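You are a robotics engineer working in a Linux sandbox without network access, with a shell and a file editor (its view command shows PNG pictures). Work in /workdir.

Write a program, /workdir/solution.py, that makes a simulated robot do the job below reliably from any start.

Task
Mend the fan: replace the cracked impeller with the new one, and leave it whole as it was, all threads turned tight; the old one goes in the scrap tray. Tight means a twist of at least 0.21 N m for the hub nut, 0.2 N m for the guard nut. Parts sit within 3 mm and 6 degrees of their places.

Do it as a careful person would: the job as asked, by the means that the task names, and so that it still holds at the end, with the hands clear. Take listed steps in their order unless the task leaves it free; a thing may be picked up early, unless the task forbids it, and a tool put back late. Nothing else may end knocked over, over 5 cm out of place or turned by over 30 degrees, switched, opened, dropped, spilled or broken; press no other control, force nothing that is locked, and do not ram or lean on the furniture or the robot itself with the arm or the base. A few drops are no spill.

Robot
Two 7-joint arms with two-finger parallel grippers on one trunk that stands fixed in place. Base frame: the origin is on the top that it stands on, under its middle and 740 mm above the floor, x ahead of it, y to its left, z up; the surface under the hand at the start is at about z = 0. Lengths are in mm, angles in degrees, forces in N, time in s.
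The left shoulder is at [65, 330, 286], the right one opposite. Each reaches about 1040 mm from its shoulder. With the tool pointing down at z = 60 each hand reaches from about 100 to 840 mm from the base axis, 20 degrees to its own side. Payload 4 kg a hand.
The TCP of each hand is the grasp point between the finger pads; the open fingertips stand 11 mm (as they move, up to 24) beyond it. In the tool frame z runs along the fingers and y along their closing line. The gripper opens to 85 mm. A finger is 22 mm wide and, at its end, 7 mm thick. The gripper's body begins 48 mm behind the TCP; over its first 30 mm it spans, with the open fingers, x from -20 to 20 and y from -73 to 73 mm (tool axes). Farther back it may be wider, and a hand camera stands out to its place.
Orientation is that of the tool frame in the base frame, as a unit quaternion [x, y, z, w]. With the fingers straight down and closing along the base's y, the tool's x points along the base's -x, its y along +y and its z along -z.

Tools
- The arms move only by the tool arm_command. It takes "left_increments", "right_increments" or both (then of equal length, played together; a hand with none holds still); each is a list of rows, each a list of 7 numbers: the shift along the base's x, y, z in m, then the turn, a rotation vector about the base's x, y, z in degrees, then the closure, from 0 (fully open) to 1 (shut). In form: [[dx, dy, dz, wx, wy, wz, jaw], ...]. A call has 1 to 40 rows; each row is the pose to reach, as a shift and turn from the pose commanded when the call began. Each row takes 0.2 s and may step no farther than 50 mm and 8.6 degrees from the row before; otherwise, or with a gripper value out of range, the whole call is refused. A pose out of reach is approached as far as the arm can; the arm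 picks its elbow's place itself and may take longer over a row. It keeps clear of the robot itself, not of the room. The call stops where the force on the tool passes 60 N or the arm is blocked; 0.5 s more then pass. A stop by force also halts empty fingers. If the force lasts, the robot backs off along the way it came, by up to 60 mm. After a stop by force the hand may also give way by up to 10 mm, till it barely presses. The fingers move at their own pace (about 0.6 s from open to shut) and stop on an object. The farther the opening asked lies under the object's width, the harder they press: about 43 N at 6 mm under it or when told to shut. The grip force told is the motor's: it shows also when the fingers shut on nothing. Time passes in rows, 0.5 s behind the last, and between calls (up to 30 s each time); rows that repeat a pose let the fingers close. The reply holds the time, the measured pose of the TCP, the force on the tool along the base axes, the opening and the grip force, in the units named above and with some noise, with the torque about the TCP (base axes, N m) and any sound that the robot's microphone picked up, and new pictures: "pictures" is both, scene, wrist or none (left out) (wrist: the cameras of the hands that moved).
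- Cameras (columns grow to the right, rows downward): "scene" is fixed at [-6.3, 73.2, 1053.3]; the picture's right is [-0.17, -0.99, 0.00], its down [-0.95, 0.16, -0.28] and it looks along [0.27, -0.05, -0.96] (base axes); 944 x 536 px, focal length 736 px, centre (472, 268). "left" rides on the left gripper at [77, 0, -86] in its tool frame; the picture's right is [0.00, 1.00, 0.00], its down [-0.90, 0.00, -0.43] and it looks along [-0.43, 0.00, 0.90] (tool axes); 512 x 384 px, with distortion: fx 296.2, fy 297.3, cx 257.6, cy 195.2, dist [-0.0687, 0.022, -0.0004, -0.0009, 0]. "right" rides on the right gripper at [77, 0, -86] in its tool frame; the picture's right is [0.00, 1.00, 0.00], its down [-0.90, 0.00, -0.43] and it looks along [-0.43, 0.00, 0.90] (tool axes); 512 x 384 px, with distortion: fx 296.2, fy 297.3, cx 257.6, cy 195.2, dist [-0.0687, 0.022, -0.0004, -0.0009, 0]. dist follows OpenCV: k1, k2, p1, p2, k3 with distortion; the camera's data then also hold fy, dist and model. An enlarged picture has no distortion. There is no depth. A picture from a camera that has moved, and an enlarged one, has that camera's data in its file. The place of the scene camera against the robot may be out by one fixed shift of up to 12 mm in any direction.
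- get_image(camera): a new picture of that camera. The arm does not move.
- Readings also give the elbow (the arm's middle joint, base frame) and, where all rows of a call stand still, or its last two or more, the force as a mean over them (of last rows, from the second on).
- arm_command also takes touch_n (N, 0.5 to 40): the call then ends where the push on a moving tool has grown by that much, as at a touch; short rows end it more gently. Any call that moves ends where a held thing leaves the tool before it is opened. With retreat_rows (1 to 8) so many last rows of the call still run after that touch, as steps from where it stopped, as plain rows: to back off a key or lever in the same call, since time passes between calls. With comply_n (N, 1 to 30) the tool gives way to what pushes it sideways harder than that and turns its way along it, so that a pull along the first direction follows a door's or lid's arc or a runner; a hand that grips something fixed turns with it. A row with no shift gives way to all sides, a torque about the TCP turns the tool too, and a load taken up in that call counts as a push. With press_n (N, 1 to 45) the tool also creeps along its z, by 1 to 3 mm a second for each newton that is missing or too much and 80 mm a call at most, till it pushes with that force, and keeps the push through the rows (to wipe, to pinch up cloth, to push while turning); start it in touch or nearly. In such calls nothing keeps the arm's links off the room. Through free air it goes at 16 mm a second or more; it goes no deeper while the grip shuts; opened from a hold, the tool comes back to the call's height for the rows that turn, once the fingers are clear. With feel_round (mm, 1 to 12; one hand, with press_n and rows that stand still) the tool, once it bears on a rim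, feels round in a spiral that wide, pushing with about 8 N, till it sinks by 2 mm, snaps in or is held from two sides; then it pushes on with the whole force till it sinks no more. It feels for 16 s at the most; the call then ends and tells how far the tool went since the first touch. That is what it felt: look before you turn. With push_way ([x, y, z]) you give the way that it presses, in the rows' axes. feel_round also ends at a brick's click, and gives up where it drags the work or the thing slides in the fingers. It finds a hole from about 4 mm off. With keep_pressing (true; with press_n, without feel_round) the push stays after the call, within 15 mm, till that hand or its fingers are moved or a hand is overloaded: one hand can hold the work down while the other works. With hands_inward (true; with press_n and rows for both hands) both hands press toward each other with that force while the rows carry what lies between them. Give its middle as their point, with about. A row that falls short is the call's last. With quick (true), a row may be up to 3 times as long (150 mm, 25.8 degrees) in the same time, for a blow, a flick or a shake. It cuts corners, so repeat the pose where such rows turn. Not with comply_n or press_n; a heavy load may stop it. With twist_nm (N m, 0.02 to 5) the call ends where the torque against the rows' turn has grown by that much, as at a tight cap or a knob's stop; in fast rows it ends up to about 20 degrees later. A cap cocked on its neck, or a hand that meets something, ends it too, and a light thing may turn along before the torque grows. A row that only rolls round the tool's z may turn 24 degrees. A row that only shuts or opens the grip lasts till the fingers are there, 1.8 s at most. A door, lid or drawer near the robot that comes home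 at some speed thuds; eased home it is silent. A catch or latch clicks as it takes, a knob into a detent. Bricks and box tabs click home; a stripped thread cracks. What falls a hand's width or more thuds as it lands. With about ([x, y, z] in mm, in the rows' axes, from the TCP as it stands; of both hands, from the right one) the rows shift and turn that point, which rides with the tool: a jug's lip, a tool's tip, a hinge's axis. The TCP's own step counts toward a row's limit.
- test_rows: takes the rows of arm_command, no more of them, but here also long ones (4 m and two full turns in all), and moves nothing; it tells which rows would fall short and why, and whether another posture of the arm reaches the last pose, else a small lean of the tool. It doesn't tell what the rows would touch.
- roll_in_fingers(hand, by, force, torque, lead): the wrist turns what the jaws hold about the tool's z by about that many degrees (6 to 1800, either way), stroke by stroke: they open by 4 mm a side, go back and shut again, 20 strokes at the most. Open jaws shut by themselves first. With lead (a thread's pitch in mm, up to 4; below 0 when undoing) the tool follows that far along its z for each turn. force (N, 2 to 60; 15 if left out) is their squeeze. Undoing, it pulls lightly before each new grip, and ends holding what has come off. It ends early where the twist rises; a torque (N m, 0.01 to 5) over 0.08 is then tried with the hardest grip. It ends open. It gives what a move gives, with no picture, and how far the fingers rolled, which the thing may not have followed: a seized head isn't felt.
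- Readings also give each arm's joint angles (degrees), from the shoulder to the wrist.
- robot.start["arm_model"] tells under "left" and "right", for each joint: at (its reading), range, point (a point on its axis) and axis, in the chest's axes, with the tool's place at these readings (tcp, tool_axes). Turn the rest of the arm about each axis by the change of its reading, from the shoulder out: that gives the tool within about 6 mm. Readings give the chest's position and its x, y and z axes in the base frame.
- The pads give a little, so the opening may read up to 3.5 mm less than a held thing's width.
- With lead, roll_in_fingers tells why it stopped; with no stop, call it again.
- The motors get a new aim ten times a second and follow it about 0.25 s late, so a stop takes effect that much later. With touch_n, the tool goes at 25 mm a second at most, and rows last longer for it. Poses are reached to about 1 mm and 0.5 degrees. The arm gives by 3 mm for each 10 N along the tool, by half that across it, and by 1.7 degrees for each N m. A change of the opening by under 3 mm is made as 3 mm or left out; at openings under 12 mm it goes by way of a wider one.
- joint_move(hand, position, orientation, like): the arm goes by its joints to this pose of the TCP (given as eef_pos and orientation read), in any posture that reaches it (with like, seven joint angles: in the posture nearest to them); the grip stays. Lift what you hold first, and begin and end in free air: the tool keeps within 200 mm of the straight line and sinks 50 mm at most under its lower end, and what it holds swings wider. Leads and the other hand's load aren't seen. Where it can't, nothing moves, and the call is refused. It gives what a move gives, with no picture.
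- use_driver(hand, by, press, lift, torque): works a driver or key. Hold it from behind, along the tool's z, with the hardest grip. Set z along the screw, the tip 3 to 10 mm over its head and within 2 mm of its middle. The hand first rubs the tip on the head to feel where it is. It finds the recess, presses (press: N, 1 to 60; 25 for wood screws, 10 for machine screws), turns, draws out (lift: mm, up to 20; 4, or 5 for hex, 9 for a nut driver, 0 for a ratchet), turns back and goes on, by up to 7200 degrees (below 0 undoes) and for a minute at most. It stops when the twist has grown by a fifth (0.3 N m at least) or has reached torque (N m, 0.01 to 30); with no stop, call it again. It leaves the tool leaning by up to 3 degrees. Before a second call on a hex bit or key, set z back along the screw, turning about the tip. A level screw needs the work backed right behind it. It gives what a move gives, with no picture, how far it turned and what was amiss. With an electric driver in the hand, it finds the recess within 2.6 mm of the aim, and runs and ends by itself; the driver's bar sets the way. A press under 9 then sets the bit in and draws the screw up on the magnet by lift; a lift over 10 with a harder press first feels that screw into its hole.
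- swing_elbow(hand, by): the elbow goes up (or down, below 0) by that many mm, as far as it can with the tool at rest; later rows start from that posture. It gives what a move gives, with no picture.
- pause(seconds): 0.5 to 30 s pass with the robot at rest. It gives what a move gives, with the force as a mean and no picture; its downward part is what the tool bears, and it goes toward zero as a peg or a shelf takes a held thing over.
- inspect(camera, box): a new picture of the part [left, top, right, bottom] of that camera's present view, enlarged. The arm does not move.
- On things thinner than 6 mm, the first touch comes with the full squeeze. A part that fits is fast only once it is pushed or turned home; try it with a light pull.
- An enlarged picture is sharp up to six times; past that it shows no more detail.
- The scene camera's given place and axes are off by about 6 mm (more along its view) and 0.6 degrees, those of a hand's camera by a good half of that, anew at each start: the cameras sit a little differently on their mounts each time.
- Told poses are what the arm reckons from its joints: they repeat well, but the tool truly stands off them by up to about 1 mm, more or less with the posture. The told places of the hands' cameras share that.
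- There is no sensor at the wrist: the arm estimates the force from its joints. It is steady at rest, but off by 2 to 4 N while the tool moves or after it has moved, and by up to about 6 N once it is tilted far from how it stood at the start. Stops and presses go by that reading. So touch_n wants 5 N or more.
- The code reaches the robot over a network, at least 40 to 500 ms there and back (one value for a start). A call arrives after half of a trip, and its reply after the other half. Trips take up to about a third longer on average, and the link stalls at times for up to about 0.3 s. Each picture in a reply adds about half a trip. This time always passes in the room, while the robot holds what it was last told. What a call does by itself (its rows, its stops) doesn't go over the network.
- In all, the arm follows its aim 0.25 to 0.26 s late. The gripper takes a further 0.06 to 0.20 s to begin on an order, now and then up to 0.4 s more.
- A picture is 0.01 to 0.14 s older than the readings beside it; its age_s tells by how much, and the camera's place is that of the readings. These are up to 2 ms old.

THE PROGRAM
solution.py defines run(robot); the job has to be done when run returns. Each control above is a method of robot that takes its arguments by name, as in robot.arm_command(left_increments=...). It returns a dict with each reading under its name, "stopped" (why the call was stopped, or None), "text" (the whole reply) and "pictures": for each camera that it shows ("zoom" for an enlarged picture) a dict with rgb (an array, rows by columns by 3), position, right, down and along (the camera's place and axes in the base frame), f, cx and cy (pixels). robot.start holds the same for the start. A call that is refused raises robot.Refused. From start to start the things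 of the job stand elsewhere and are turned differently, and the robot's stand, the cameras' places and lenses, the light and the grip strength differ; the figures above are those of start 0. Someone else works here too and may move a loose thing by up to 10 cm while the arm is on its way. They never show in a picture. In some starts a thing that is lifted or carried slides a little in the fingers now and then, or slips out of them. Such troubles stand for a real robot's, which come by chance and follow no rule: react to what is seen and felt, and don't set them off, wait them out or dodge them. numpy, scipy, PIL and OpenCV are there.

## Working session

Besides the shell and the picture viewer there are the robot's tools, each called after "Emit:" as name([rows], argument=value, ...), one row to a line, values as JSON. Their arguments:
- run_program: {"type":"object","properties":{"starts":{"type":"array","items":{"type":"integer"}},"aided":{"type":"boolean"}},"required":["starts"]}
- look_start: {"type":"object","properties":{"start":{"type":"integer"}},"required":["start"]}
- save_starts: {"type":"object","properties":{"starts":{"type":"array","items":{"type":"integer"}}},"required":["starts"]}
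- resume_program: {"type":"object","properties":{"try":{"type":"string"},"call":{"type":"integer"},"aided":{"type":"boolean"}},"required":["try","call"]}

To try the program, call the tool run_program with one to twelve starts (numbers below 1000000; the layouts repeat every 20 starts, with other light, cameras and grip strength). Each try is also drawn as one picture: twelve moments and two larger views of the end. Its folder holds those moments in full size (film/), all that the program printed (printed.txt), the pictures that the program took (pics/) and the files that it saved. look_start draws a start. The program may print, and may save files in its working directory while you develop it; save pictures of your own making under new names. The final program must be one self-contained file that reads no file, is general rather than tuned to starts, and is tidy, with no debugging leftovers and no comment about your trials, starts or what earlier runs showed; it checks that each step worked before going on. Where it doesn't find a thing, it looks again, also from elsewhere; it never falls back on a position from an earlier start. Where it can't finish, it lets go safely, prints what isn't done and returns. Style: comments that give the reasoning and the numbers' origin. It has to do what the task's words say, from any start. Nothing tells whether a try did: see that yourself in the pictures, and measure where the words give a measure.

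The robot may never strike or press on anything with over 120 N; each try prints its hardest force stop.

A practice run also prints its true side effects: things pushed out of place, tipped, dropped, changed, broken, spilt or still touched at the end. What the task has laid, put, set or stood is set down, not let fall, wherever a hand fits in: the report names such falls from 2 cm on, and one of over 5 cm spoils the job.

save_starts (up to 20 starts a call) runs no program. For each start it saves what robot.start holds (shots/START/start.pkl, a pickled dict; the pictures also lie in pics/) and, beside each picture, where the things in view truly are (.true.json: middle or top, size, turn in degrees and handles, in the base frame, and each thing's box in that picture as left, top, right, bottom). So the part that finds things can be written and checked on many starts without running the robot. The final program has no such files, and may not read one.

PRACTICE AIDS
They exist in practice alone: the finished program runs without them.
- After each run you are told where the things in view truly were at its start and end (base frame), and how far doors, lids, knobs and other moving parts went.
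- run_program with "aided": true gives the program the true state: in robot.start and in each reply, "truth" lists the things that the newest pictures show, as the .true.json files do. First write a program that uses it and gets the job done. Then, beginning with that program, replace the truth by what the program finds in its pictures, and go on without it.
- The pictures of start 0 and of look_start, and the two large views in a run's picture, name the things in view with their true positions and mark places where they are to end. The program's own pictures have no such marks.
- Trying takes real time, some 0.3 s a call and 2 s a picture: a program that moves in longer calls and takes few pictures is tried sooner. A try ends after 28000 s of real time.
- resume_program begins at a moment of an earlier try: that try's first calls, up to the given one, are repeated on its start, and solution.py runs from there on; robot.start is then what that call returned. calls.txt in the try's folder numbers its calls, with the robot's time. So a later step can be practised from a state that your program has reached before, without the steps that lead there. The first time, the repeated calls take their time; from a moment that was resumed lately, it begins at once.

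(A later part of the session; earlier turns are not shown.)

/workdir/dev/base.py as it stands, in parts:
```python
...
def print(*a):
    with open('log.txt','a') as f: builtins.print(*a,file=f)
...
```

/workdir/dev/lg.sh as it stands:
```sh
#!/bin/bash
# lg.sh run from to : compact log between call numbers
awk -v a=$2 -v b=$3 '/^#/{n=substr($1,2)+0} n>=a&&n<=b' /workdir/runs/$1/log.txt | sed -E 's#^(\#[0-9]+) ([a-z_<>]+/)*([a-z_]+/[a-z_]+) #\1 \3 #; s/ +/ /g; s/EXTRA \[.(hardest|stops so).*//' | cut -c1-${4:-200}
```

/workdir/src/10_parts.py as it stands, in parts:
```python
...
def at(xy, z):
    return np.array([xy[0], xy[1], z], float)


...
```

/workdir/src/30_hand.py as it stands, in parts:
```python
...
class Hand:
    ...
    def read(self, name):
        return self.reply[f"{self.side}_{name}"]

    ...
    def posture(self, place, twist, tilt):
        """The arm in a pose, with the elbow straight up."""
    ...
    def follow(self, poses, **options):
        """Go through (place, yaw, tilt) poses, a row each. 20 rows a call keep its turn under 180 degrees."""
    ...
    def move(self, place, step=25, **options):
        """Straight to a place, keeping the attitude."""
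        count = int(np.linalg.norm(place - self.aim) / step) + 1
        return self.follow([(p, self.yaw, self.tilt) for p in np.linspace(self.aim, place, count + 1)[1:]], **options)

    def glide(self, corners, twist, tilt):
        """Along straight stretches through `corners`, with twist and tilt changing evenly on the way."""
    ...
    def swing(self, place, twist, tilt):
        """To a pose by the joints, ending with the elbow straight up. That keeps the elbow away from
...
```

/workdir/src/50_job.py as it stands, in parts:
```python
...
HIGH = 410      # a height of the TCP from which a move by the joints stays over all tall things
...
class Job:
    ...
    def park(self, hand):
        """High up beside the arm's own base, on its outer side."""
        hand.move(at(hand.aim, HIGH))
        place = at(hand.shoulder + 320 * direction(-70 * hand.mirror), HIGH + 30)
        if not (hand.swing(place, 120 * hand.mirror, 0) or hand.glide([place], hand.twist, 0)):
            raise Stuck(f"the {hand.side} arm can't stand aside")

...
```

```bash
cd /workdir; cat tmp/truth.txt | cut -c1-260; ls; ls runs | tail -30
```

```text
== 0 [354.1, 293.1, 381.1] [368.5, -74.5, 390.6] [  -6.3   73.2 1053.3] 736.3 [0.1, 0.1, 285.8] [65.4, 330.0, 0.0] 296.2
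   new impeller [210, -241, 14] [144, 148, 28] 176 [0.0, 28.0]
   clamp collar [325, 80, 67] [28, 28, 10] -90 [62.0, 72.0]
   fan guard [325, 80, 111] [229, 174, 22] -90 [100.0, 122.0]
   hub nut [325, 80, 79] [28, 28, 15] -90 [72.0, 87.0]
   guard nut [325, 180, 113] [26, 26, 16] -90 [105.0, 121.0]
   guard nut [325, -20, 113] [26, 26, 16] -90 [105.0, 121.0]
   cracked impeller [325, 78, 48] [144, 148, 28] -90 [34.0, 62.0]
   freezer fan leaflet [583, 31, 133] [420, 193, 265] -90 [0.0, 265.0]
   scrap tray [275, 341, 14] [190, 190, 28] -101 [0.0, 28.0]
   round punch [414, 533, 21] [38, 38, 38] -90 [2.0, 40.0]
   round mould [330, 518, 10] [44, 44, 20] -78 [0.0, 20.0]
   square punch [476, 533, 21] [36, 36, 38] -90 [2.0, 40.0]
   square mould [249, 518, 10] [42, 42, 20] -78 [0.0, 20.0]
== 1 [429.3, 163.8, 325.4] [348.5, -141.4, 380.1] [-103.7  428.3  888.8] 684.3 [0.2, 0.1, 285.8] [59.0, 335.3, 0.0] 296.2
   new impeller [262, -351, 14] [144, 148, 28] -45 [0.0, 28.0]
   clamp collar [325, -20, 67] [28, 28, 10] -90 [62.0, 72.0]
   fan guard [325, -20, 111] [229, 174, 22] -90 [100.0, 122.0]
   hub nut [325, -20, 79] [28, 28, 15] -90 [72.0, 87.0]
   guard nut [325, 80, 113] [26, 26, 16] -90 [105.0, 121.0]
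   guard nut [325, -120, 113] [26, 26, 16] -90 [105.0, 121.0]
   cracked impeller [325, -22, 48] [144, 148, 28] -90 [34.0, 62.0]
   freezer fan leaflet [573, 2, 133] [420, 193, 265] -85 [0.0, 265.0]
   scrap tray [260, 261, 14] [190, 190, 28] -96 [0.0, 28.0]
   round punch [414, 433, 21] [38, 38, 38] -90 [2.0, 40.0]
   square punch [476, 433, 21] [36, 36, 38] -90 [2.0, 40.0]
   round mould [330, 418, 10] [44, 44, 20] -78 [0.0, 20.0]
   square punch [414, 495, 21] [36, 36, 38] -90 [2.0, 40.0]
   round punch [476, 495, 21] [38, 38, 38] -90 [2.0, 40.0]
== 2 [421.3, 185.2, 357.1] [474.6, -264.9, 352.4] [-55.2 449.1 876.8] 630.1 [0.0, 0.1, 286.0] [59.1, 335.3, 0.0] 296.2
   new impeller [301, -285, 14] [144, 148, 28] -35 [0.0, 28.0]
   clamp collar [325, -20, 67] [28, 28, 10] -90 [62.0, 72.0]
   fan guard [325, -20, 111] [229, 174, 22] -90 [100.0, 122.0]
   hub nut [325, -20, 79] [28, 28, 15] -90 [72.0, 87.0]
   guard nut [325, 80, 113] [26, 26, 16] -90 [105.0, 121.0]
   guard nut [325, -120, 113] [26, 26, 16] -90 [105.0, 121.0]
   cracked impeller [325, -22, 48] [144, 148, 28] -90 [34.0, 62.0]
   freezer fan leaflet [614, -32, 133] [420, 193, 265] -86 [0.0, 265.0]
   scrap tray [272, 234, 14] [190, 190, 28] -65 [0.0, 28.0]
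   round punch [414, 433, 21] [38, 38, 38] -90 [2.0, 40.0]
   square punch [476, 433, 21] [36, 36, 38] -90 [2.0, 40.0]
   round mould [330, 418, 10] [44, 44, 20] -78 [0.0, 20.0]
== 3 [422.2, 182.5, 364.2] [420.4, -186.0, 385.1] [   7.4 -163.7 1041.8] 605.7 [0.1, -0.0, 285.6] [59.6, 335.4, 0.0] 296.2
   new impeller [315, -259, 14] [144, 148, 28] 149 [0.0, 28.0]
   clamp collar [325, -20, 67] [28, 28, 10] -90 [62.0, 72.0]
   fan guard [325, -20, 111] [229, 174, 22] -90 [100.0, 122.0]
   hub nut [325, -20, 79] [28, 28, 15] -90 [72.0, 87.0]
   guard nut [325, 80, 113] [26, 26, 16] -90 [105.0, 121.0]
   guard nut [325, -120, 113] [26, 26, 16] -90 [105.0, 121.0]
   cracked impeller [325, -22, 48] [144, 148, 28] -90 [34.0, 62.0]
   freezer fan leaflet [567, -103, 133] [420, 193, 265] -89 [0.0, 265.0]
   scrap tray [228, 241, 14] [190, 190, 28] -97 [0.0, 28.0]
   round punch [414, 433, 21] [38, 38, 38] -90 [2.0, 40.0]
   square punch [476, 433, 21] [36, 36, 38] -90 [2.0, 40.0]
   round mould [330, 418, 10] [44, 44, 20] -78 [0.0, 20.0]
== 4 [411.9, 354.9, 389.4] [373.8, -41.8, 309.4] [-190.7  537.   831.3] 726.1 [0.1, -0.2, 285.7] [64.8, 327.6, 0.0] 296.2
   new impeller [194, -154, 14] [144, 148, 28] -158 [0.0, 28.0]
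   clamp collar [325, 80, 67] [28, 28, 10] -90 [62.0, 72.0]
   fan guard [325, 80, 111] [229, 174, 22] -90 [100.0, 122.0]
   hub nut [325, 80, 79] [28, 28, 15] -90 [72.0, 87.0]
   guard nut [325, 180, 113] [26, 26, 16] -90 [105.0, 121.0]
   guard nut [325, -20, 113] [26, 26, 16] -90 [105.0, 121.0]
   cracked impeller [325, 78, 48] [144, 148, 28] -90 [34.0, 62.0]
   freezer fan leaflet [590, -41, 133] [420, 193, 265] -81 [0.0, 265.0]
   scrap tray [345, 325, 14] [190, 190, 28] -98 [0.0, 28.0]
   round punch [414, 533, 21] [38, 38, 38] -90 [2.0, 40.0]
   square punch [476, 533, 21] [36, 36, 38] -90 [2.0, 40.0]
   round mould [330, 518, 10] [44, 44, 20] -78 [0.0, 20.0]
   square punch [414, 595, 21] [36, 36, 38] -90 [2.0, 40.0]
   round punch [476, 595, 21] [38, 38, 38] -90 [2.0, 40.0]
   square mould [250, 517, 10] [42, 42, 20] -78 [0.0, 20.0]
== 5 [412.0, 205.3, 339.3] [408.1, -212.1, 351.3] [ 100.9  194.2 1022.7] 579.3 [0.2, -0.1, 285.8] [59.6, 335.4, 0.0] 296.2
   new impeller [384, -245, 14] [144, 148, 28] 173 [0.0, 28.0]
   clamp collar [325, -20, 67] [28, 28, 10] -90 [62.0, 72.0]
   fan guard [325, -20, 111] [229, 174, 22] -90 [100.0, 122.0]
   hub nut [325, -20, 79] [28, 28, 15] -90 [72.0, 87.0]
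   guard nut [325, 80, 113] [26, 26, 16] -90 [105.0, 121.0]
   guard nut [325, -120, 113] [26, 26, 16] -90 [105.0, 121.0]
   cracked impeller [325, -22, 48] [144, 148, 28] -90 [34.0, 62.0]
   scrap tray [337, 254, 14] [190, 190, 28] -97 [0.0, 28.0]
   freezer fan leaflet [621, -61, 133] [420, 193, 265] -91 [0.0, 265.0]
   round punch [414, 433, 21] [38, 38, 38] -90 [2.0, 40.0]
   square punch [476, 433, 21] [36, 36, 38] -90 [2.0, 40.0]
   round mould [330, 418, 10] [44, 44, 20] -78 [0.0, 20.0]
   square mould [250, 418, 10] [42, 42, 20] -78 [0.0, 20.0]
   square punch [414, 495, 21] [36, 36, 38] -90 [2.0, 40.0]
   round punch [476, 495, 21] [38, 38, 38] -90 [2.0, 40.0]
== 6 [414.3, 198.5, 365.6] [358.2, -115.0, 377.0] [-216.3  416.2  814. ] 696.5 [0.0, 0.1, 285.9] [59.0, 335.3, 0.0] 296.2
   new impeller [199, -261, 14] [144, 148, 28] -86 [0.0, 28.0]
   clamp collar [325, -20, 67] [28, 28, 10] -90 [62.0, 72.0]
   fan guard [325, -20, 111] [229, 174, 22] -90 [100.0, 122.0]
   hub nut [325, -20, 79] [28, 28, 15] -90 [72.0, 87.0]
   guard nut [325, 80, 113] [26, 26, 16] -90 [105.0, 121.0]
   guard nut [325, -120, 113] [26, 26, 16] -90 [105.0, 121.0]
   cracked impeller [325, -22, 48] [144, 148, 28] -90 [34.0, 62.0]
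   freezer fan leaflet [579, 32, 133] [420, 193, 265] -90 [0.0, 265.0]
   scrap tray [263, 273, 14] [190, 190, 28] -90 [0.0, 28.0]
   round punch [414, 433, 21] [38, 38, 38] -90 [2.0, 40.0]
   square punch [476, 433, 21] [36, 36, 38] -90 [2.0, 40.0]
   round mould [330, 418, 10] [44, 44, 20] -78 [0.0, 20.0]
== 7 [376.8, 263.5, 394.3] [444.4, -117.0, 316.9] [-321.5  524.6  712.4] 647.6 [-0.1, 0.0, 285.8] [55.9, 333.5, 0.0] 296.2
   new impeller [279, -300, 14] [144, 148, 28] 28 [0.0, 28.0]
   clamp collar [275, 30, 67] [28, 28, 10] -90 [62.0, 72.0]
   fan guard [275, 30, 111] [229, 174, 22] -90 [100.0, 122.0]
   hub nut [275, 30, 79] [28, 28, 15] -90 [72.0, 87.0]
   guard nut [275, 130, 113] [26, 26, 16] -90 [105.0, 121.0]
   guard nut [275, -70, 113] [26, 26, 16] -90 [105.0, 121.0]
   cracked impeller [275, 28, 48] [144, 148, 28] -90 [34.0, 62.0]
   freezer fan leaflet [533, 41, 133] [420, 193, 265] -86 [0.0, 265.0]
   scrap tray [246, 304, 14] [190, 190, 28] -99 [0.0, 28.0]
   round punch [364, 483, 21] [38, 38, 38] -90 [2.0, 40.0]
   square punch [426, 483, 21] [36, 36, 38] -90 [2.0, 40.0]
   round mould [280, 468, 10] [44, 44, 20] -78 [0.0, 20.0]
== 8 [368.0, 80.0, 363.9] [508.7, -416.8, 331.3] [ -94.  -121.3 1031.3] 619.8 [0.0, -0.0, 285.9] [61.9, 335.0, 0.0] 296.2
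   new impeller [209, -372, 14] [144, 148, 28] -96 [0.0, 28.0]
   clamp collar [325, -70, 67] [28, 28, 10] -90 [62.0, 72.0]
   fan guard [325, -70, 111] [229, 174, 22] -90 [100.0, 122.0]
   hub nut [325, -70, 79] [28, 28, 15] -90 [72.0, 87.0]
   guard nut [325, 30, 113] [26, 26, 16] -90 [105.0, 121.0]
   guard nut [325, -170, 113] [26, 26, 16] -90 [105.0, 121.0]
   cracked impeller [325, -72, 48] [144, 148, 28] -90 [34.0, 62.0]
   freezer fan leaflet [582, 2, 133] [420, 193, 265] -97 [0.0, 265.0]
   scrap tray [279, 194, 14] [190, 190, 28] -83 [0.0, 28.0]
== 9 [460.2, -11.2, 388.8] [440.6, -479.8, 373.6] [-177.1 -789.9  830.6] 504.3 [-0.0, -0.1, 285.8] [63.1, 334.4, 0.0] 296.2
   new impeller [159, -589, 14] [144, 148, 28] -45 [0.0, 28.0]
   clamp collar [325, -320, 67] [28, 28, 10] -90 [62.0, 72.0]
   fan guard [325, -320, 111] [229, 174, 22] -90 [100.0, 122.0]
   hub nut [325, -320, 79] [28, 28, 15] -90 [72.0, 87.0]
   guard nut [325, -220, 113] [26, 26, 16] -90 [105.0, 121.0]
   guard nut [325, -420, 113] [26, 26, 16] -90 [105.0, 121.0]
   cracked impeller [325, -322, 48] [144, 148, 28] -90 [34.0, 62.0]
   freezer fan leaflet [585, -425, 133] [420, 193, 265] -90 [0.0, 265.0]
   scrap tray [443, -46, 14] [190, 190, 28] -94 [0.0, 28.0]
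   square punch [476, 133, 21] [36, 36, 38] -90 [2.0, 40.0]
   round punch [414, 133, 21] [38, 38, 38] -90 [2.0, 40.0]
   round punch [476, 195, 21] [38, 38, 38] -90 [2.0, 40.0]
   square punch [414, 195, 21] [36, 36, 38] -90 [2.0, 40.0]
   round mould [330, 118, 10] [44, 44, 20] -78 [0.0, 20.0]
== 10 [356.4, 121.6, 391.3] [345.2, -149.5, 398.9] [-170.4  375.4  816.9] 688.0 [-0.1, -0.0, 285.7] [61.0, 335.3, 0.0] 296.2
   new impeller [282, -257, 14] [144, 148, 28] 119 [0.0, 28.0]
   clamp collar [325, -20, 67] [28, 28, 10] -90 [62.0, 72.0]
   fan guard [325, -20, 111] [229, 174, 22] -90 [100.0, 122.0]
   hub nut [325, -20, 79] [28, 28, 15] -90 [72.0, 87.0]
   guard nut [325, 80, 113] [26, 26, 16] -90 [105.0, 121.0]
   guard nut [325, -120, 113] [26, 26, 16] -90 [105.0, 121.0]
   cracked impeller [325, -22, 48] [144, 148, 28] -90 [34.0, 62.0]
   scrap tray [296, 241, 14] [190, 190, 28] -86 [0.0, 28.0]
   freezer fan leaflet [613, -99, 133] [420, 193, 265] -87 [0.0, 265.0]
== 11 [360.7, 107.3, 350.4] [406.4, -215.8, 352.8] [-215.7  403.8  772.4] 736.3 [-0.2, 0.0, 285.9] [61.6, 335.1, 0.0] 296.2
   new impeller [290, -351, 14] [144, 148, 28] 91 [0.0, 28.0]
   clamp collar [275, -70, 67] [28, 28, 10] -90 [62.0, 72.0]
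   fan guard [275, -70, 111] [229, 174, 22] -90 [100.0, 122.0]
   hub nut [275, -70, 79] [28, 28, 15] -90 [72.0, 87.0]
   guard nut [275, 30, 113] [26, 26, 16] -90 [105.0, 121.0]
   guard nut [275, -170, 113] [26, 26, 16] -90 [105.0, 121.0]
   cracked impeller [275, -72, 48] [144, 148, 28] -90 [34.0, 62.0]
   freezer fan leaflet [573, -69, 133] [420, 193, 265] -90 [0.0, 265.0]
   scrap tray [336, 218, 14] [190, 190, 28] -93 [0.0, 28.0]
   round punch [364, 383, 21] [38, 38, 38] -90 [2.0, 40.0]
   square punch [426, 383, 21] [36, 36, 38] -90 [2.0, 40.0]
   round mould [280, 368, 10] [44, 44, 20] -78 [0.0, 20.0]
== 12 [458.7, 29.3, 393.3] [509.5, -431.0, 331.6] [-102.9  386.5  841.3] 550.7 [0.1, 0.0, 285.9] [63.3, 334.2, 0.0] 296.2
   new impeller [282, -397, 14] [144, 148, 28] -65 [0.0, 28.0]
   clamp collar [325, -120, 67] [28, 28, 10] -90 [62.0, 72.0]
   fan guard [325, -120, 111] [229, 174, 22] -90 [100.0, 122.0]
   hub nut [325, -120, 79] [28, 28, 15] -90 [72.0, 87.0]
   guard nut [325, -20, 113] [26, 26, 16] -90 [105.0, 121.0]
   guard nut [325, -220, 113] [26, 26, 16] -90 [105.0, 121.0]
   cracked impeller [325, -122, 48] [144, 148, 28] -90 [34.0, 62.0]
   freezer fan leaflet [608, -169, 133] [420, 193, 265] -95 [0.0, 265.0]
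== 13 [543.3, -5.4, 302.7] [210.0, -781.6, 300.9] [ -28.6  142.1 1001.3] 712.3 [0.0, 0.0, 285.8] [62.8, 334.6, 0.0] 296.2
   new impeller [67, -749, 14] [144, 148, 28] 30 [0.0, 28.0]
   clamp collar [275, -570, 67] [28, 28, 10] -90 [62.0, 72.0]
   fan guard [275, -570, 111] [229, 174, 22] -90 [100.0, 122.0]
   hub nut [275, -570, 79] [28, 28, 15] -90 [72.0, 87.0]
   guard nut [275, -470, 113] [26, 26, 16] -90 [105.0, 121.0]
   guard nut [275, -670, 113] [26, 26, 16] -90 [105.0, 121.0]
   cracked impeller [275, -572, 48] [144, 148, 28] -90 [34.0, 62.0]
   square punch [426, 7, 21] [36, 36, 38] -90 [2.0, 40.0]
   round punch [426, -55, 21] [38, 38, 38] -90 [2.0, 40.0]
   square punch [426, -117, 21] [36, 36, 38] -90 [2.0, 40.0]
   round punch [364, 7, 21] [38, 38, 38] -90 [2.0, 40.0]
   square punch [364, -55, 21] [36, 36, 38] -90 [2.0, 40.0]
   ravioli press leaflet [579, 250, 133] [420, 193, 265] -90 [0.0, 265.0]
   round punch [364, -117, 21] [38, 38, 38] -90 [2.0, 40.0]
   square mould [280, -55, 10] [42, 42, 20] -99 [0.0, 20.0]
== 14 [453.8, 75.2, 394.9] [304.9, -220.7, 400.5] [ -40.1   18.  1083.1] 655.5 [0.1, 0.1, 285.8] [62.1, 334.9, 0.0] 296.2
   new impeller [363, -375, 14] [144, 148, 28] 22 [0.0, 28.0]
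   clamp collar [325, -120, 67] [28, 28, 10] -90 [62.0, 72.0]
   fan guard [325, -120, 111] [229, 174, 22] -90 [100.0, 122.0]
   hub nut [325, -120, 79] [28, 28, 15] -90 [72.0, 87.0]
   guard nut [325, -20, 113] [26, 26, 16] -90 [105.0, 121.0]
   guard nut [325, -220, 113] [26, 26, 16] -90 [105.0, 121.0]
   cracked impeller [325, -122, 48] [144, 148, 28] -90 [34.0, 62.0]
   freezer fan leaflet [570, -40, 133] [420, 193, 265] -92 [0.0, 265.0]
== 15 [336.1, 169.4, 401.6] [429.7, -164.1, 328.4] [ -83.6 -427.3  806.7] 629.9 [0.1, -0.0, 285.8] [62.1, 334.9, 0.0] 296.2
   new impeller [302, -253, 14] [144, 148, 28] 86 [0.0, 28.0]
   clamp collar [325, -20, 67] [28, 28, 10] -90 [62.0, 72.0]
   fan guard [325, -20, 111] [229, 174, 22] -90 [100.0, 122.0]
   hub nut [325, -20, 79] [28, 28, 15] -90 [72.0, 87.0]
   guard nut [325, 80, 113] [26, 26, 16] -90 [105.0, 121.0]
   guard nut [325, -120, 113] [26, 26, 16] -90 [105.0, 121.0]
   cracked impeller [325, -22, 48] [144, 148, 28] -90 [34.0, 62.0]
   freezer fan leaflet [613, -53, 133] [420, 193, 265] -93 [0.0, 265.0]
   scrap tray [367, 221, 14] [190, 190, 28] -94 [0.0, 28.0]
== 16 [458.1, 40.1, 387.4] [330.7, -319.6, 401.0] [-168.5  341.2  861.5] 605.9 [-0.2, -0.1, 285.8] [63.2, 334.3, 0.0] 296.2
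   new impeller [292, -424, 14] [144, 148, 28] -52 [0.0, 28.0]
   clamp collar [325, -120, 67] [28, 28, 10] -90 [62.0, 72.0]
   fan guard [325, -120, 111] [229, 174, 22] -90 [100.0, 122.0]
   hub nut [325, -120, 79] [28, 28, 15] -90 [72.0, 87.0]
   guard nut [325, -20, 113] [26, 26, 16] -90 [105.0, 121.0]
   guard nut [325, -220, 113] [26, 26, 16] -90 [105.0, 121.0]
   cracked impeller [325, -122, 48] [144, 148, 28] -90 [34.0, 62.0]
   freezer fan leaflet [599, -13, 133] [420, 193, 265] -91 [0.0, 265.0]
== 17 [362.5, 100.2, 370.5] [469.9, -273.5, 328.9] [-104.3 -545.5  819.5] 613.0 [-0.0, -0.0, 285.7] [61.7, 335.1, 0.0] 296.2
   new impeller [249, -334, 14] [144, 148, 28] 119 [0.0, 28.0]
   clamp collar [325, -70, 67] [28, 28, 10] -90 [62.0, 72.0]
   fan guard [325, -70, 111] [229, 174, 22] -90 [100.0, 122.0]
   hub nut [325, -70, 79] [28, 28, 15] -90 [72.0, 87.0]
   guard nut [325, 30, 113] [26, 26, 16] -90 [105.0, 121.0]
   guard nut [325, -170, 113] [26, 26, 16] -90 [105.0, 121.0]
   cracked impeller [325, -72, 48] [144, 148, 28] -90 [34.0, 62.0]
   freezer fan leaflet [595, -45, 133] [420, 193, 265] -88 [0.0, 265.0]
   scrap tray [347, 180, 14] [190, 190, 28] -99 [0.0, 28.0]
   round punch [414, 383, 21] [38, 38, 38] -90 [2.0, 40.0]
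== 18 [405.3, 218.5, 353.0] [453.3, -76.7, 325.3] [-465.9  609.  1035. ] 736.3 [0.1, 0.0, 285.7] [58.8, 335.2, 0.0] 296.2
   new impeller [327, -230, 14] [144, 148, 28] 126 [0.0, 28.0]
   clamp collar [325, 30, 67] [28, 28, 10] -90 [62.0, 72.0]
   fan guard [325, 30, 111] [229, 174, 22] -90 [100.0, 122.0]
   hub nut [325, 30, 79] [28, 28, 15] -90 [72.0, 87.0]
   guard nut [325, 130, 113] [26, 26, 16] -90 [105.0, 121.0]
   guard nut [325, -70, 113] [26, 26, 16] -90 [105.0, 121.0]
   cracked impeller [325, 28, 48] [144, 148, 28] -90 [34.0, 62.0]
   freezer fan leaflet [591, -37, 133] [420, 193, 265] -80 [0.0, 265.0]
   scrap tray [243, 319, 14] [190, 190, 28] -94 [0.0, 28.0]
   round punch [414, 483, 21] [38, 38, 38] -90 [2.0, 40.0]
   square punch [476, 483, 21] [36, 36, 38] -90 [2.0, 40.0]
   round mould [330, 468, 10] [44, 44, 20] -78 [0.0, 20.0]
== 19 [413.5, 201.0, 362.8] [430.9, -161.5, 360.9] [ 86.  716.5 669. ] 566.6 [-0.0, 0.2, 285.8] [57.4, 334.7, 0.0] 296.2
   new impeller [369, -281, 14] [144, 148, 28] 170 [0.0, 28.0]
   clamp collar [325, -20, 67] [28, 28, 10] -90 [62.0, 72.0]
   fan guard [325, -20, 111] [229, 174, 22] -90 [100.0, 122.0]
   hub nut [325, -20, 79] [28, 28, 15] -90 [72.0, 87.0]
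   guard nut [325, 80, 113] [26, 26, 16] -90 [105.0, 121.0]
   guard nut [325, -120, 113] [26, 26, 16] -90 [105.0, 121.0]
   cracked impeller [325, -22, 48] [144, 148, 28] -90 [34.0, 62.0]
   freezer fan leaflet [622, -57, 133] [420, 193, 265] -89 [0.0, 265.0]
   scrap tray [243, 247, 14] [190, 190, 28] -93 [0.0, 28.0]
   round punch [414, 433, 21] [38, 38, 38] -90 [2.0, 40.0]
   square punch [476, 433, 21] [36, 36, 38] -90 [2.0, 40.0]
   round mould [330, 418, 10] [44, 44, 20] -78 [0.0, 20.0]
   square mould [250, 418, 10] [42, 42, 20] -78 [0.0, 20.0]
   square punch [414, 495, 21] [36, 36, 38] -90 [2.0, 40.0]
__pycache__
dev
pics
runs
shots
solution.py
src
start0
tmp
013_start9
014_start20
014_start3
014_start8
014_start9
015_start0
016_start1
016_start10
016_start12
016_start13
016_start14
016_start16
016_start19
016_start20
016_start4
016_start5
016_start6
016_start7
017_start21
017_start24
017_start26
017_start27
017_start28
017_start29
017_start30
017_start31
017_start33
017_start38
017_start39
017_start40
```

```bash
cd /workdir; f(){ dev/lg.sh $1 $2 $3 220 | grep -E "^#|choose_grip" | grep -vE "inspect|get_image" | sed -E 's/ F\[[^]]*\] Tz [^ ]+ w[^ ]+ g[^ ]+//; s/ t[0-9.]+ / /; s/([0-9])\.[0-9]+/\1/g'; echo; }; f 017_start26 848 868; f 017_start40 495 512; f 017_start30 1566 1582; f 017_start24 336 340
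```

```text
#848 settle/move p[434 -234 84] e[0 -29 104] q[-2 37 7 111 -41 53 -34] 
#849 lower/move p[433 -235 24] e[0 -29 104] q[-4 44 5 112 -45 45 -28] STOP stopped in row 17 (right hand): the force on the tool changed by as much as was asked;
#850 lower/move p[434 -234 24] e[-0 -30 105] q[-4 44 4 112 -46 45 -27] 
#851 lower/move p[434 -234 24] e[-0 -29 105] q[-4 44 4 112 -46 45 -27] 
#852 grip/move p[433 -233 25] e[-0 -30 105] q[-4 44 4 113 -46 45 -27] 
#853 shut_on/set_opening p[433 -234 26] e[-0 -30 105] q[-4 44 4 113 -46 45 -27] 
#854 travel/move p[433 -233 154] e[-0 -29 105] q[0 28 9 108 -36 61 -42] 
#855 travel/glide p[433 -233 154] e[-0 0 105] q[29 21 19 111 -9 47 -79] 
#856 travel/glide p[466 -295 154] e[-0 0 -107] q[-7 25 -16 106 8 49 59] 
#857 travel/glide p[476 -316 154] e[-0 0 -55] q[-19 28 -29 104 17 51 106] 
#858 travel/glide p[477 -317 154] e[0 60 -55] q[-37 65 -39 68 -7 96 130] 
#859 travel/move p[476 -316 57] e[0 60 -55] q[-36 74 -35 67 -4 89 135] 
#860 lower/move p[476 -316 21] e[0 60 -55] q[-35 78 -35 66 -3 88 137] STOP stopped in row 12 (right hand): the force on the tool changed by as much as was ask
#861 lower/move p[477 -316 21] e[0 60 -55] q[-36 78 -35 66 -3 88 137] 
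#862 lower/move p[477 -316 21] e[0 60 -55] q[-36 78 -35 66 -3 88 137] 
#863 let_go/set_opening p[477 -317 20] e[0 60 -56] q[-36 78 -35 66 -3 88 137] 
#864 let_go/move p[477 -317 76] e[0 60 -55] q[-37 72 -36 68 -5 90 134] 
#865 look_down/move p[476 -316 400] e[-0 60 -56] q[-42 62 -81 50 0 117 92] 
#866 look_down/set_opening p[476 -317 400] e[-0 60 -56] q[-42 62 -81 50 0 117 92] 
#867 look_down/swing p[436 -307 409] e[0 25 -176] q[25 -10 17 102 5 62 -5] 

#495 settle/move p[608 -404 85] e[0 0 -138] q[-8 45 -1 80 1 53 48] 
#496 settle/move p[607 -403 83] e[0 0 -138] q[-8 45 -1 81 1 53 48] 
#497 settle/move p[607 -403 83] e[0 0 -138] q[-8 45 -1 81 1 53 48] 
#498 lower/move p[608 -403 22] e[0 0 -138] q[-8 51 -1 83 1 45 48] STOP stopped in row 17 (right hand): the force on the tool changed by as much as was asked; the co
#499 lower/move p[608 -403 22] e[0 0 -137] q[-8 51 -1 83 1 45 48] 
#500 lower/move p[608 -403 22] e[0 0 -137] q[-8 51 -1 83 1 45 49] 
#501 grip/move p[607 -404 24] e[0 0 -137] q[-8 50 -1 83 1 46 48] 
#502 shut_on/set_opening p[607 -404 24] e[0 0 -137] q[-8 50 -1 83 1 46 48] 
#503 travel/move p[607 -404 79] e[-0 0 -137] q[-8 45 -1 81 1 52 48] 
#504 travel/glide p[588 -398 79] e[-0 -0 173] q[-1 43 10 86 -9 50 8] 
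#505 travel/glide p[587 -397 80] e[0 59 173] q[-19 53 -16 139 -4 -71 14] 
#506 travel/move p[588 -397 62] e[0 59 173] q[-19 57 -15 138 -4 -74 14] 
#507 lower/move p[588 -398 21] e[0 59 173] q[-18 65 -13 136 -1 -79 14] STOP stopped in row 13 (right hand): the force on the tool changed by as much as was aske
#508 lower/move p[588 -398 21] e[-0 59 172] q[-18 65 -13 136 -1 -79 13] 
#509 lower/move p[588 -398 21] e[-0 59 172] q[-18 64 -13 136 -1 -79 13] 
#510 let_go/set_opening p[588 -397 21] e[-0 59 172] q[-18 65 -13 136 -1 -79 13] 
#511 let_go/move p[588 -397 75] e[-0 59 172] q[-19 54 -15 139 -4 -71 13] 
 == choose_grip [new impeller<LAID [ 210 -243 0. ]>, , , None] -> [[ 211 -243 43], -170, -20, 37, -20]
#512 travel/move p[588 -397 180] e[-0 59 172] q[-20 32 -17 139 -7 -49 12] 

#1567 look_down/swing p[465 -495 409] e[-0 25 156] q[-26 -1 -4 94 0 61 -1] 
#1569 look_down/swing p[539 -495 409] e[-0 25 156] q[-35 9 -22 83 8 62 -10] 
 == choose_grip [cracked impeller<FOUND [ 652 -554 16][0 0 0]>, , , None] -> [[ 655 -548 58], -110, 0, 37, 14]
#1571 travel/glide p[655 -549 178] e[-0 0 -110] q[-31 54 -30 49 24 80 77] 
#1572 grip/set_opening p[655 -548 178] e[0 0 -110] q[-31 54 -29 50 24 80 77] 
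#1573 lower/move p[655 -549 113] e[-0 0 -110] q[-32 57 -30 56 26 72 75] 
#1575 settle/move p[655 -549 113] e[0 0 -110] q[-32 57 -30 56 26 72 75] 
#1576 lower/move p[654 -548 48] e[-0 0 -110] q[-32 61 -28 59 27 64 74] 
#1577 grip/move p[654 -548 51] e[0 0 -110] q[-32 61 -28 59 27 65 74] 
#1578 shut_on/set_opening p[654 -548 51] e[-0 -0 -111] q[-31 61 -28 59 27 65 74] 
#1579 grip/set_opening p[654 -548 51] e[-0 -0 -111] q[-31 61 -28 59 27 65 74] 
#1580 look_down/move p[654 -548 349] e[0 -0 -110] q[-20 58 -27 3 26 118 88] 
#1581 look_down/set_opening p[654 -548 348] e[0 -0 -110] q[-20 58 -27 3 26 118 88] 
#1582 look_down/swing p[579 -494 410] e[0 25 159] q[-32 14 -21 76 10 64 -10] 

#336 look_down/move p[293 -46 410] e[-0 -6 -153] q[44 12 -5 74 -1 99 -23] 
#337 look_down/set_opening p[293 -46 410] e[-0 -6 -153] q[44 12 -5 74 -1 99 -23] 
#338 look_down/swing p[298 -39 410] e[-0 25 -129] q[75 -11 20 102 6 62 -6] 
```

```bash
cd /workdir; grep -l swing_elbow runs/*/calls.txt | head -3; cat dev/build.sh; cat > dev/x7.py <<'EOF'

def run(robot):
    job=Job(robot); h=job.hands[0]; job.park(job.hands[1])
    def show(tag):
        a=h.posture(h.aim,h.twist,h.tilt)
        print(tag,'tilt',round(h.tilt),'q',np.round(h.read('joint angles')).astype(int),'elbow-plan',np.round(np.array(h.read('elbow'))-a.elbow).astype(int),'err',np.round(h.position-h.aim,1),'t',h.reply['clock'],h.reply['stopped'] or '')
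    def up():
        try:
            h.reply=robot.swing_elbow(hand='right',by=200); show('   up')
            print('      ',[x for x in h.reply['text'].split('\n') if not x.startswith(('left','right','chest','clock'))])
        except robot.Refused as e: print('   refused',e)
    h.move(at(h.aim,HIGH))
    p=np.array([500.,-620,170])
    for twist,each in ((20,False),(20,True),(120,False),(60,True)):
        h.swing(at(p,300),0,0); h.glide([p],twist,0); show(f'twist {twist}')
        if each: up()
        for t in np.arange(7.5,61,7.5):
            h.follow([(h.aim,h.yaw,t)]); show('  ')
            if each: up()
        if not each: up()
        h.glide([p],twist,0); show('back'); up(); h.move(at(p,300))
EOF
dev/build.sh dev/x7.py
```

```text
runs/005_start4/calls.txt
runs/006_start4/calls.txt
runs/007_start4/calls.txt
#!/bin/bash
cd /workdir; cat src/*.py dev/tail.py "$@" > solution.py; python3 -m py_compile solution.py; date
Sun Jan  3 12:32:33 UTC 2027
```

Emit:
run_program(starts=[13], aided=true)

```text
start 13: the program ran to its end; ended at 109 s after 75 calls; force stops 0; side effects: none; picture: runs/018_start13/film.png
truly, at the start (base frame, mm): new impeller middle [67.0, -749.0, 14.0], turned 30.0 degrees; clamp collar middle [275.0, -570.0, 67.0], turned -90.0 degrees; fan guard middle [275.0, -570.0, 111.0], turned -90.0 degrees; hub nut middle [275.0, -570.0, 79.0], turned -90.0 degrees; guard nut middle [275.0, -470.0, 113.0], turned -90.0 degrees; guard nut middle [275.0, -670.0, 113.0], turned -90.0 degrees; cracked impeller middle [275.0, -572.0, 48.0], turned -90.0 degrees; fan scrap top [294.0, -315.0, 4.0], turned -83.0 degrees; square punch middle [426.0, 7.0, 21.0], turned -90.0 degrees; round punch middle [426.0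, -55.0, 21.0], turned -90.0 degrees; square punch middle [426.0, -117.0, 21.0], turned -90.0 degrees; round punch middle [364.0, 7.0, 21.0], turned -90.0 degrees; square punch middle [364.0, -55.0, 21.0], turned -90.0 degrees; ravioli press leaflet middle [579.0, 250.0, 133.0], turned -90.0 degrees; round punch middle [364.0, -117.0, 21.0], turned -90.0 degrees; square mould middle [280.0, -55.0, 10.0], turned -99.0 degrees
truly, at the end (base frame, mm): new impeller middle [67.0, -749.0, 14.0], turned 30.0 degrees; clamp collar middle [275.0, -570.0, 67.0], turned -90.0 degrees; fan guard middle [275.0, -570.0, 111.0], turned -90.0 degrees; hub nut middle [275.0, -570.0, 79.0], turned -90.0 degrees; guard nut middle [275.0, -470.0, 113.0], turned -90.0 degrees; guard nut middle [275.0, -670.0, 113.0], turned -90.0 degrees; cracked impeller middle [275.0, -572.0, 48.0], turned -90.0 degrees; fan scrap top [294.0, -315.0, 4.0], turned -83.0 degrees; freezer fan leaflet middle [567.0, -666.0, 133.0], turned -101.0 degrees
63 -52 -24] err [ 0.3 -0.7  0.8] t 71.8 
   tilt 60 q [-62  76 -39  35 -10 112 122] elbow-plan [-59 -45 -22] err [-0.3 -0.7  0.6] t 72.5 
   up tilt 60 q [-62  75 -38  35 -11 112 123] elbow-plan [-57 -44 -21] err [-0.4 -0.7  0.4] t 74.0 
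       []
back tilt 0 q [-48  39 -24  81  17  64 107] elbow-plan [-36 -60 -10] err [ 0.3 -0.4  0.6] t 76.4 
   up tilt 0 q [-42  37 -15  81  10  63 112] elbow-plan [-23 -37  -3] err [ 0.4 -0.2  0.4] t 77.5 
       []
twist 60 tilt 0 q [-41  37 -13  81   9  63  53] elbow-plan [-20 -33  -3] err [ 0.   0.1 -0.3] t 88.1 
   up tilt 0 q [-41  37 -13  81   9  63  53] elbow-plan [-20 -32  -3] err [0.  0.5 0. ] t 89.0 
       []
   tilt 8 q [-48  35 -17  86   4  56  59] elbow-plan [-29 -39  -4] err [0.1 0.2 0.2] t 89.8 
   up tilt 8 q [-48  35 -17  86   4  56  59] elbow-plan [-29 -39  -4] err [0.  0.1 0.2] t 90.6 
       []
   tilt 15 q [-55  35 -21  90  -2  51  66] elbow-plan [-39 -47  -7] err [ 0.4  0.2 -0.1] t 91.5 
   up tilt 15 q [-47  33  -8  90 -12  52  74] elbow-plan [-18 -20  -2] err [0.4 0.5 0. ] t 92.8 
       []
   tilt 22 q [-54  33 -13  93 -19  48  82] elbow-plan [-28 -30  -3] err [0.4 0.5 0.2] t 93.5 
   up tilt 22 q [-55  33 -14  93 -19  48  82] elbow-plan [-28 -30  -3] err [0.3 0.  0.3] t 94.4 
       []
   tilt 30 q [-63  34 -19  97 -26  45  92] elbow-plan [-44 -37  -6] err [0.1 0.5 0.2] t 95.2 
   up tilt 30 q [-52  33  -3  97 -38  49 101] elbow-plan [-10  -7   0] err [-0.1  0.4  0.1] t 96.5 
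       []
   tilt 38 q [-59  34  -8 100 -45  49 111] elbow-plan [-22 -16  -1] err [0.5 0.5 0.5] t 97.3 
   up tilt 38 q [-59  35  -8 100 -45  49 111] elbow-plan [-22 -17  -1] err [ 0.   0.  -0.2] t 98.1 
       []
   tilt 45 q [-65  37 -11 102 -53  50 122] elbow-plan [-32 -20  -2] err [ 0.2  0.8 -0.1] t 98.9 
   up tilt 45 q [-65  37 -11 102 -53  50 122] elbow-plan [-33 -21  -2] err [-0.2 -0.1  0.2] t 99.7 
       []
   tilt 52 q [-71  41 -15 103 -60  52 131] elbow-plan [-47 -26  -4] err [-0.4  0.4  0. ] t 100.6 
   up tilt 52 q [-62  40  -1 104 -66  59 136] elbow-plan [-8 -4  0] err [-0.5  0.3 -0.2] t 101.9 
       []
   tilt 60 q [-67  44  -4 105 -71  62 144] elbow-plan [-18  -8   1] err [ 0.1  1.  -0.1] t 102.7 
   up tilt 60 q [-67  43  -4 105 -71  62 144] elbow-plan [-18  -8   1] err [-0.1  0.6  0. ] t 103.5 
       []
back tilt 0 q [-19  37  24  82 -16  64  73] elbow-plan [32 47 -5] err [-0.5 -0.2  1. ] t 105.8 
   up tilt 0 q [-25  36  15  82 -10  63  68] elbow-plan [18 27 -1] err [ 0.  -0.1 -0.2] t 107.0 
       []
```

```bash
cd /workdir; grep -v '\[\]' runs/018_start13/printed.txt | sed -E 's/ err.*\] t / t/' | head -44; grep -h "swing_elbow" runs/005_start4/calls.txt | head -3
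```

```text
twist 20 tilt 0 q [-36  36  -4  81   3  62  18] elbow-plan [ -9 -13   0] t15.5 
   tilt 8 q [-39  32  -6  90   0  51  20] elbow-plan [-12 -16   0] t16.5 
   tilt 15 q [-43  29  -8  98  -3  40  24] elbow-plan [-15 -22  -1] t17.2 
   tilt 22 q [-48  27 -13 105  -7  28  30] elbow-plan [-22 -29  -2] t18.0 
   tilt 30 q [-58  26 -22 113 -13  16  39] elbow-plan [-37 -44  -6] t18.8 
   tilt 38 q [-70  29 -36 119 -16   3  46] elbow-plan [-63 -72 -14] t19.6 
   tilt 45 q [-82  36 -49 125 -13 -10  48] elbow-plan [ -98 -108  -35] t20.4 
   tilt 52 q [-88  44 -56 131  -6 -23  49] elbow-plan [-131 -133  -60] t21.1 
   tilt 60 q [-91  52 -58 135   2 -35  50] elbow-plan [-162 -142  -83] t21.9 
   up tilt 60 q [-66  36 -19 136  36 -46   4] elbow-plan [-51 -41  -6] t24.4 
back tilt 0 q [-58  44 -45  80  32  68  -4] elbow-plan [ -60 -111  -34] t27.2 
   up tilt 0 q [-46  38 -21  81  14  63   9] elbow-plan [-32 -51  -6] t28.8 
twist 20 tilt 0 q [-36  36  -4  81   3  62  18] elbow-plan [ -7 -13   0] t33.7 
   up tilt 0 q [-36  36  -4  81   3  63  18] elbow-plan [ -8 -13   0] t34.6 
   tilt 8 q [-39  32  -6  90   0  51  21] elbow-plan [-10 -17  -1] t35.3 
   up tilt 8 q [-39  32  -6  90   0  51  21] elbow-plan [-10 -17  -1] t36.2 
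   tilt 15 q [-43  29  -8  98  -3  40  25] elbow-plan [-15 -21  -1] t37.0 
   up tilt 15 q [-43  29  -8  98  -3  40  25] elbow-plan [-15 -21  -1] t37.8 
   tilt 22 q [-48  26 -13 106  -7  28  30] elbow-plan [-22 -28  -2] t38.6 
   up tilt 22 q [-48  26 -13 106  -7  28  31] elbow-plan [-22 -28  -2] t39.4 
   tilt 30 q [-57  26 -22 113 -13  16  39] elbow-plan [-36 -43  -5] t40.2 
   up tilt 30 q [-58  26 -22 113 -13  16  39] elbow-plan [-36 -44  -4] t41.0 
   tilt 38 q [-71  29 -36 119 -16   3  46] elbow-plan [-63 -73 -14] t41.9 
   up tilt 38 q [-67  28 -30 119 -56   5  85] elbow-plan [-54 -60 -10] t44.0 
   tilt 45 q [-89  43 -62 125 -52 -17  90] elbow-plan [-129 -151  -68] t45.2 
   up tilt 45 q [-59  27 -16 126  58 -19 -28] elbow-plan [-33 -33  -4] t50.3 
   tilt 52 q [-56  29  -8 131  46 -35 -14] elbow-plan [-21 -18  -1] t51.2 
   up tilt 52 q [-56  29  -8 131  46 -35 -14] elbow-plan [-21 -19  -2] t52.0 
   tilt 60 q [-59  35 -10 136  40 -49  -2] elbow-plan [-28 -23  -2] t52.8 
   up tilt 60 q [-59  35  -9 136  40 -49  -2] elbow-plan [-28 -24  -2] t53.7 
back tilt 0 q [-63  50 -59  80  43  74 -12] elbow-plan [ -71 -148  -62] t57.0 
   up tilt 0 q [-46  38 -23  81  16  64   8] elbow-plan [-34 -55  -8] t59.0 
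twist 120 tilt 0 q [-49  39 -26  81  18  64 106] elbow-plan [-39 -64 -10] t66.5 
   tilt 8 q [-53  42 -29  76  13  69 112] elbow-plan [-46 -67 -14] t67.2 
   tilt 15 q [-56  46 -31  71   9  75 116] elbow-plan [-52 -69 -17] t68.0 
   tilt 22 q [-58  50 -33  65   6  81 119] elbow-plan [-58 -69 -20] t68.8 
   tilt 30 q [-60  55 -34  60   2  87 121] elbow-plan [-62 -67 -22] t69.5 
   tilt 38 q [-61  60 -36  54  -1  93 123] elbow-plan [-65 -63 -24] t70.2 
   tilt 45 q [-62  65 -37  48  -4 100 123] elbow-plan [-63 -58 -26] t71.0 
   tilt 52 q [-62  70 -38  42  -7 106 123] elbow-plan [-63 -52 -24] t71.8 
   tilt 60 q [-62  76 -39  35 -10 112 122] elbow-plan [-59 -45 -22] t72.5 
   up tilt 60 q [-62  75 -38  35 -11 112 123] elbow-plan [-57 -44 -21] t74.0 
back tilt 0 q [-48  39 -24  81  17  64 107] elbow-plan [-36 -60 -10] t76.4 
   up tilt 0 q [-42  37 -15  81  10  63 112] elbow-plan [-23 -37  -3] t77.5 
55 127.2 s swing_elbow
```

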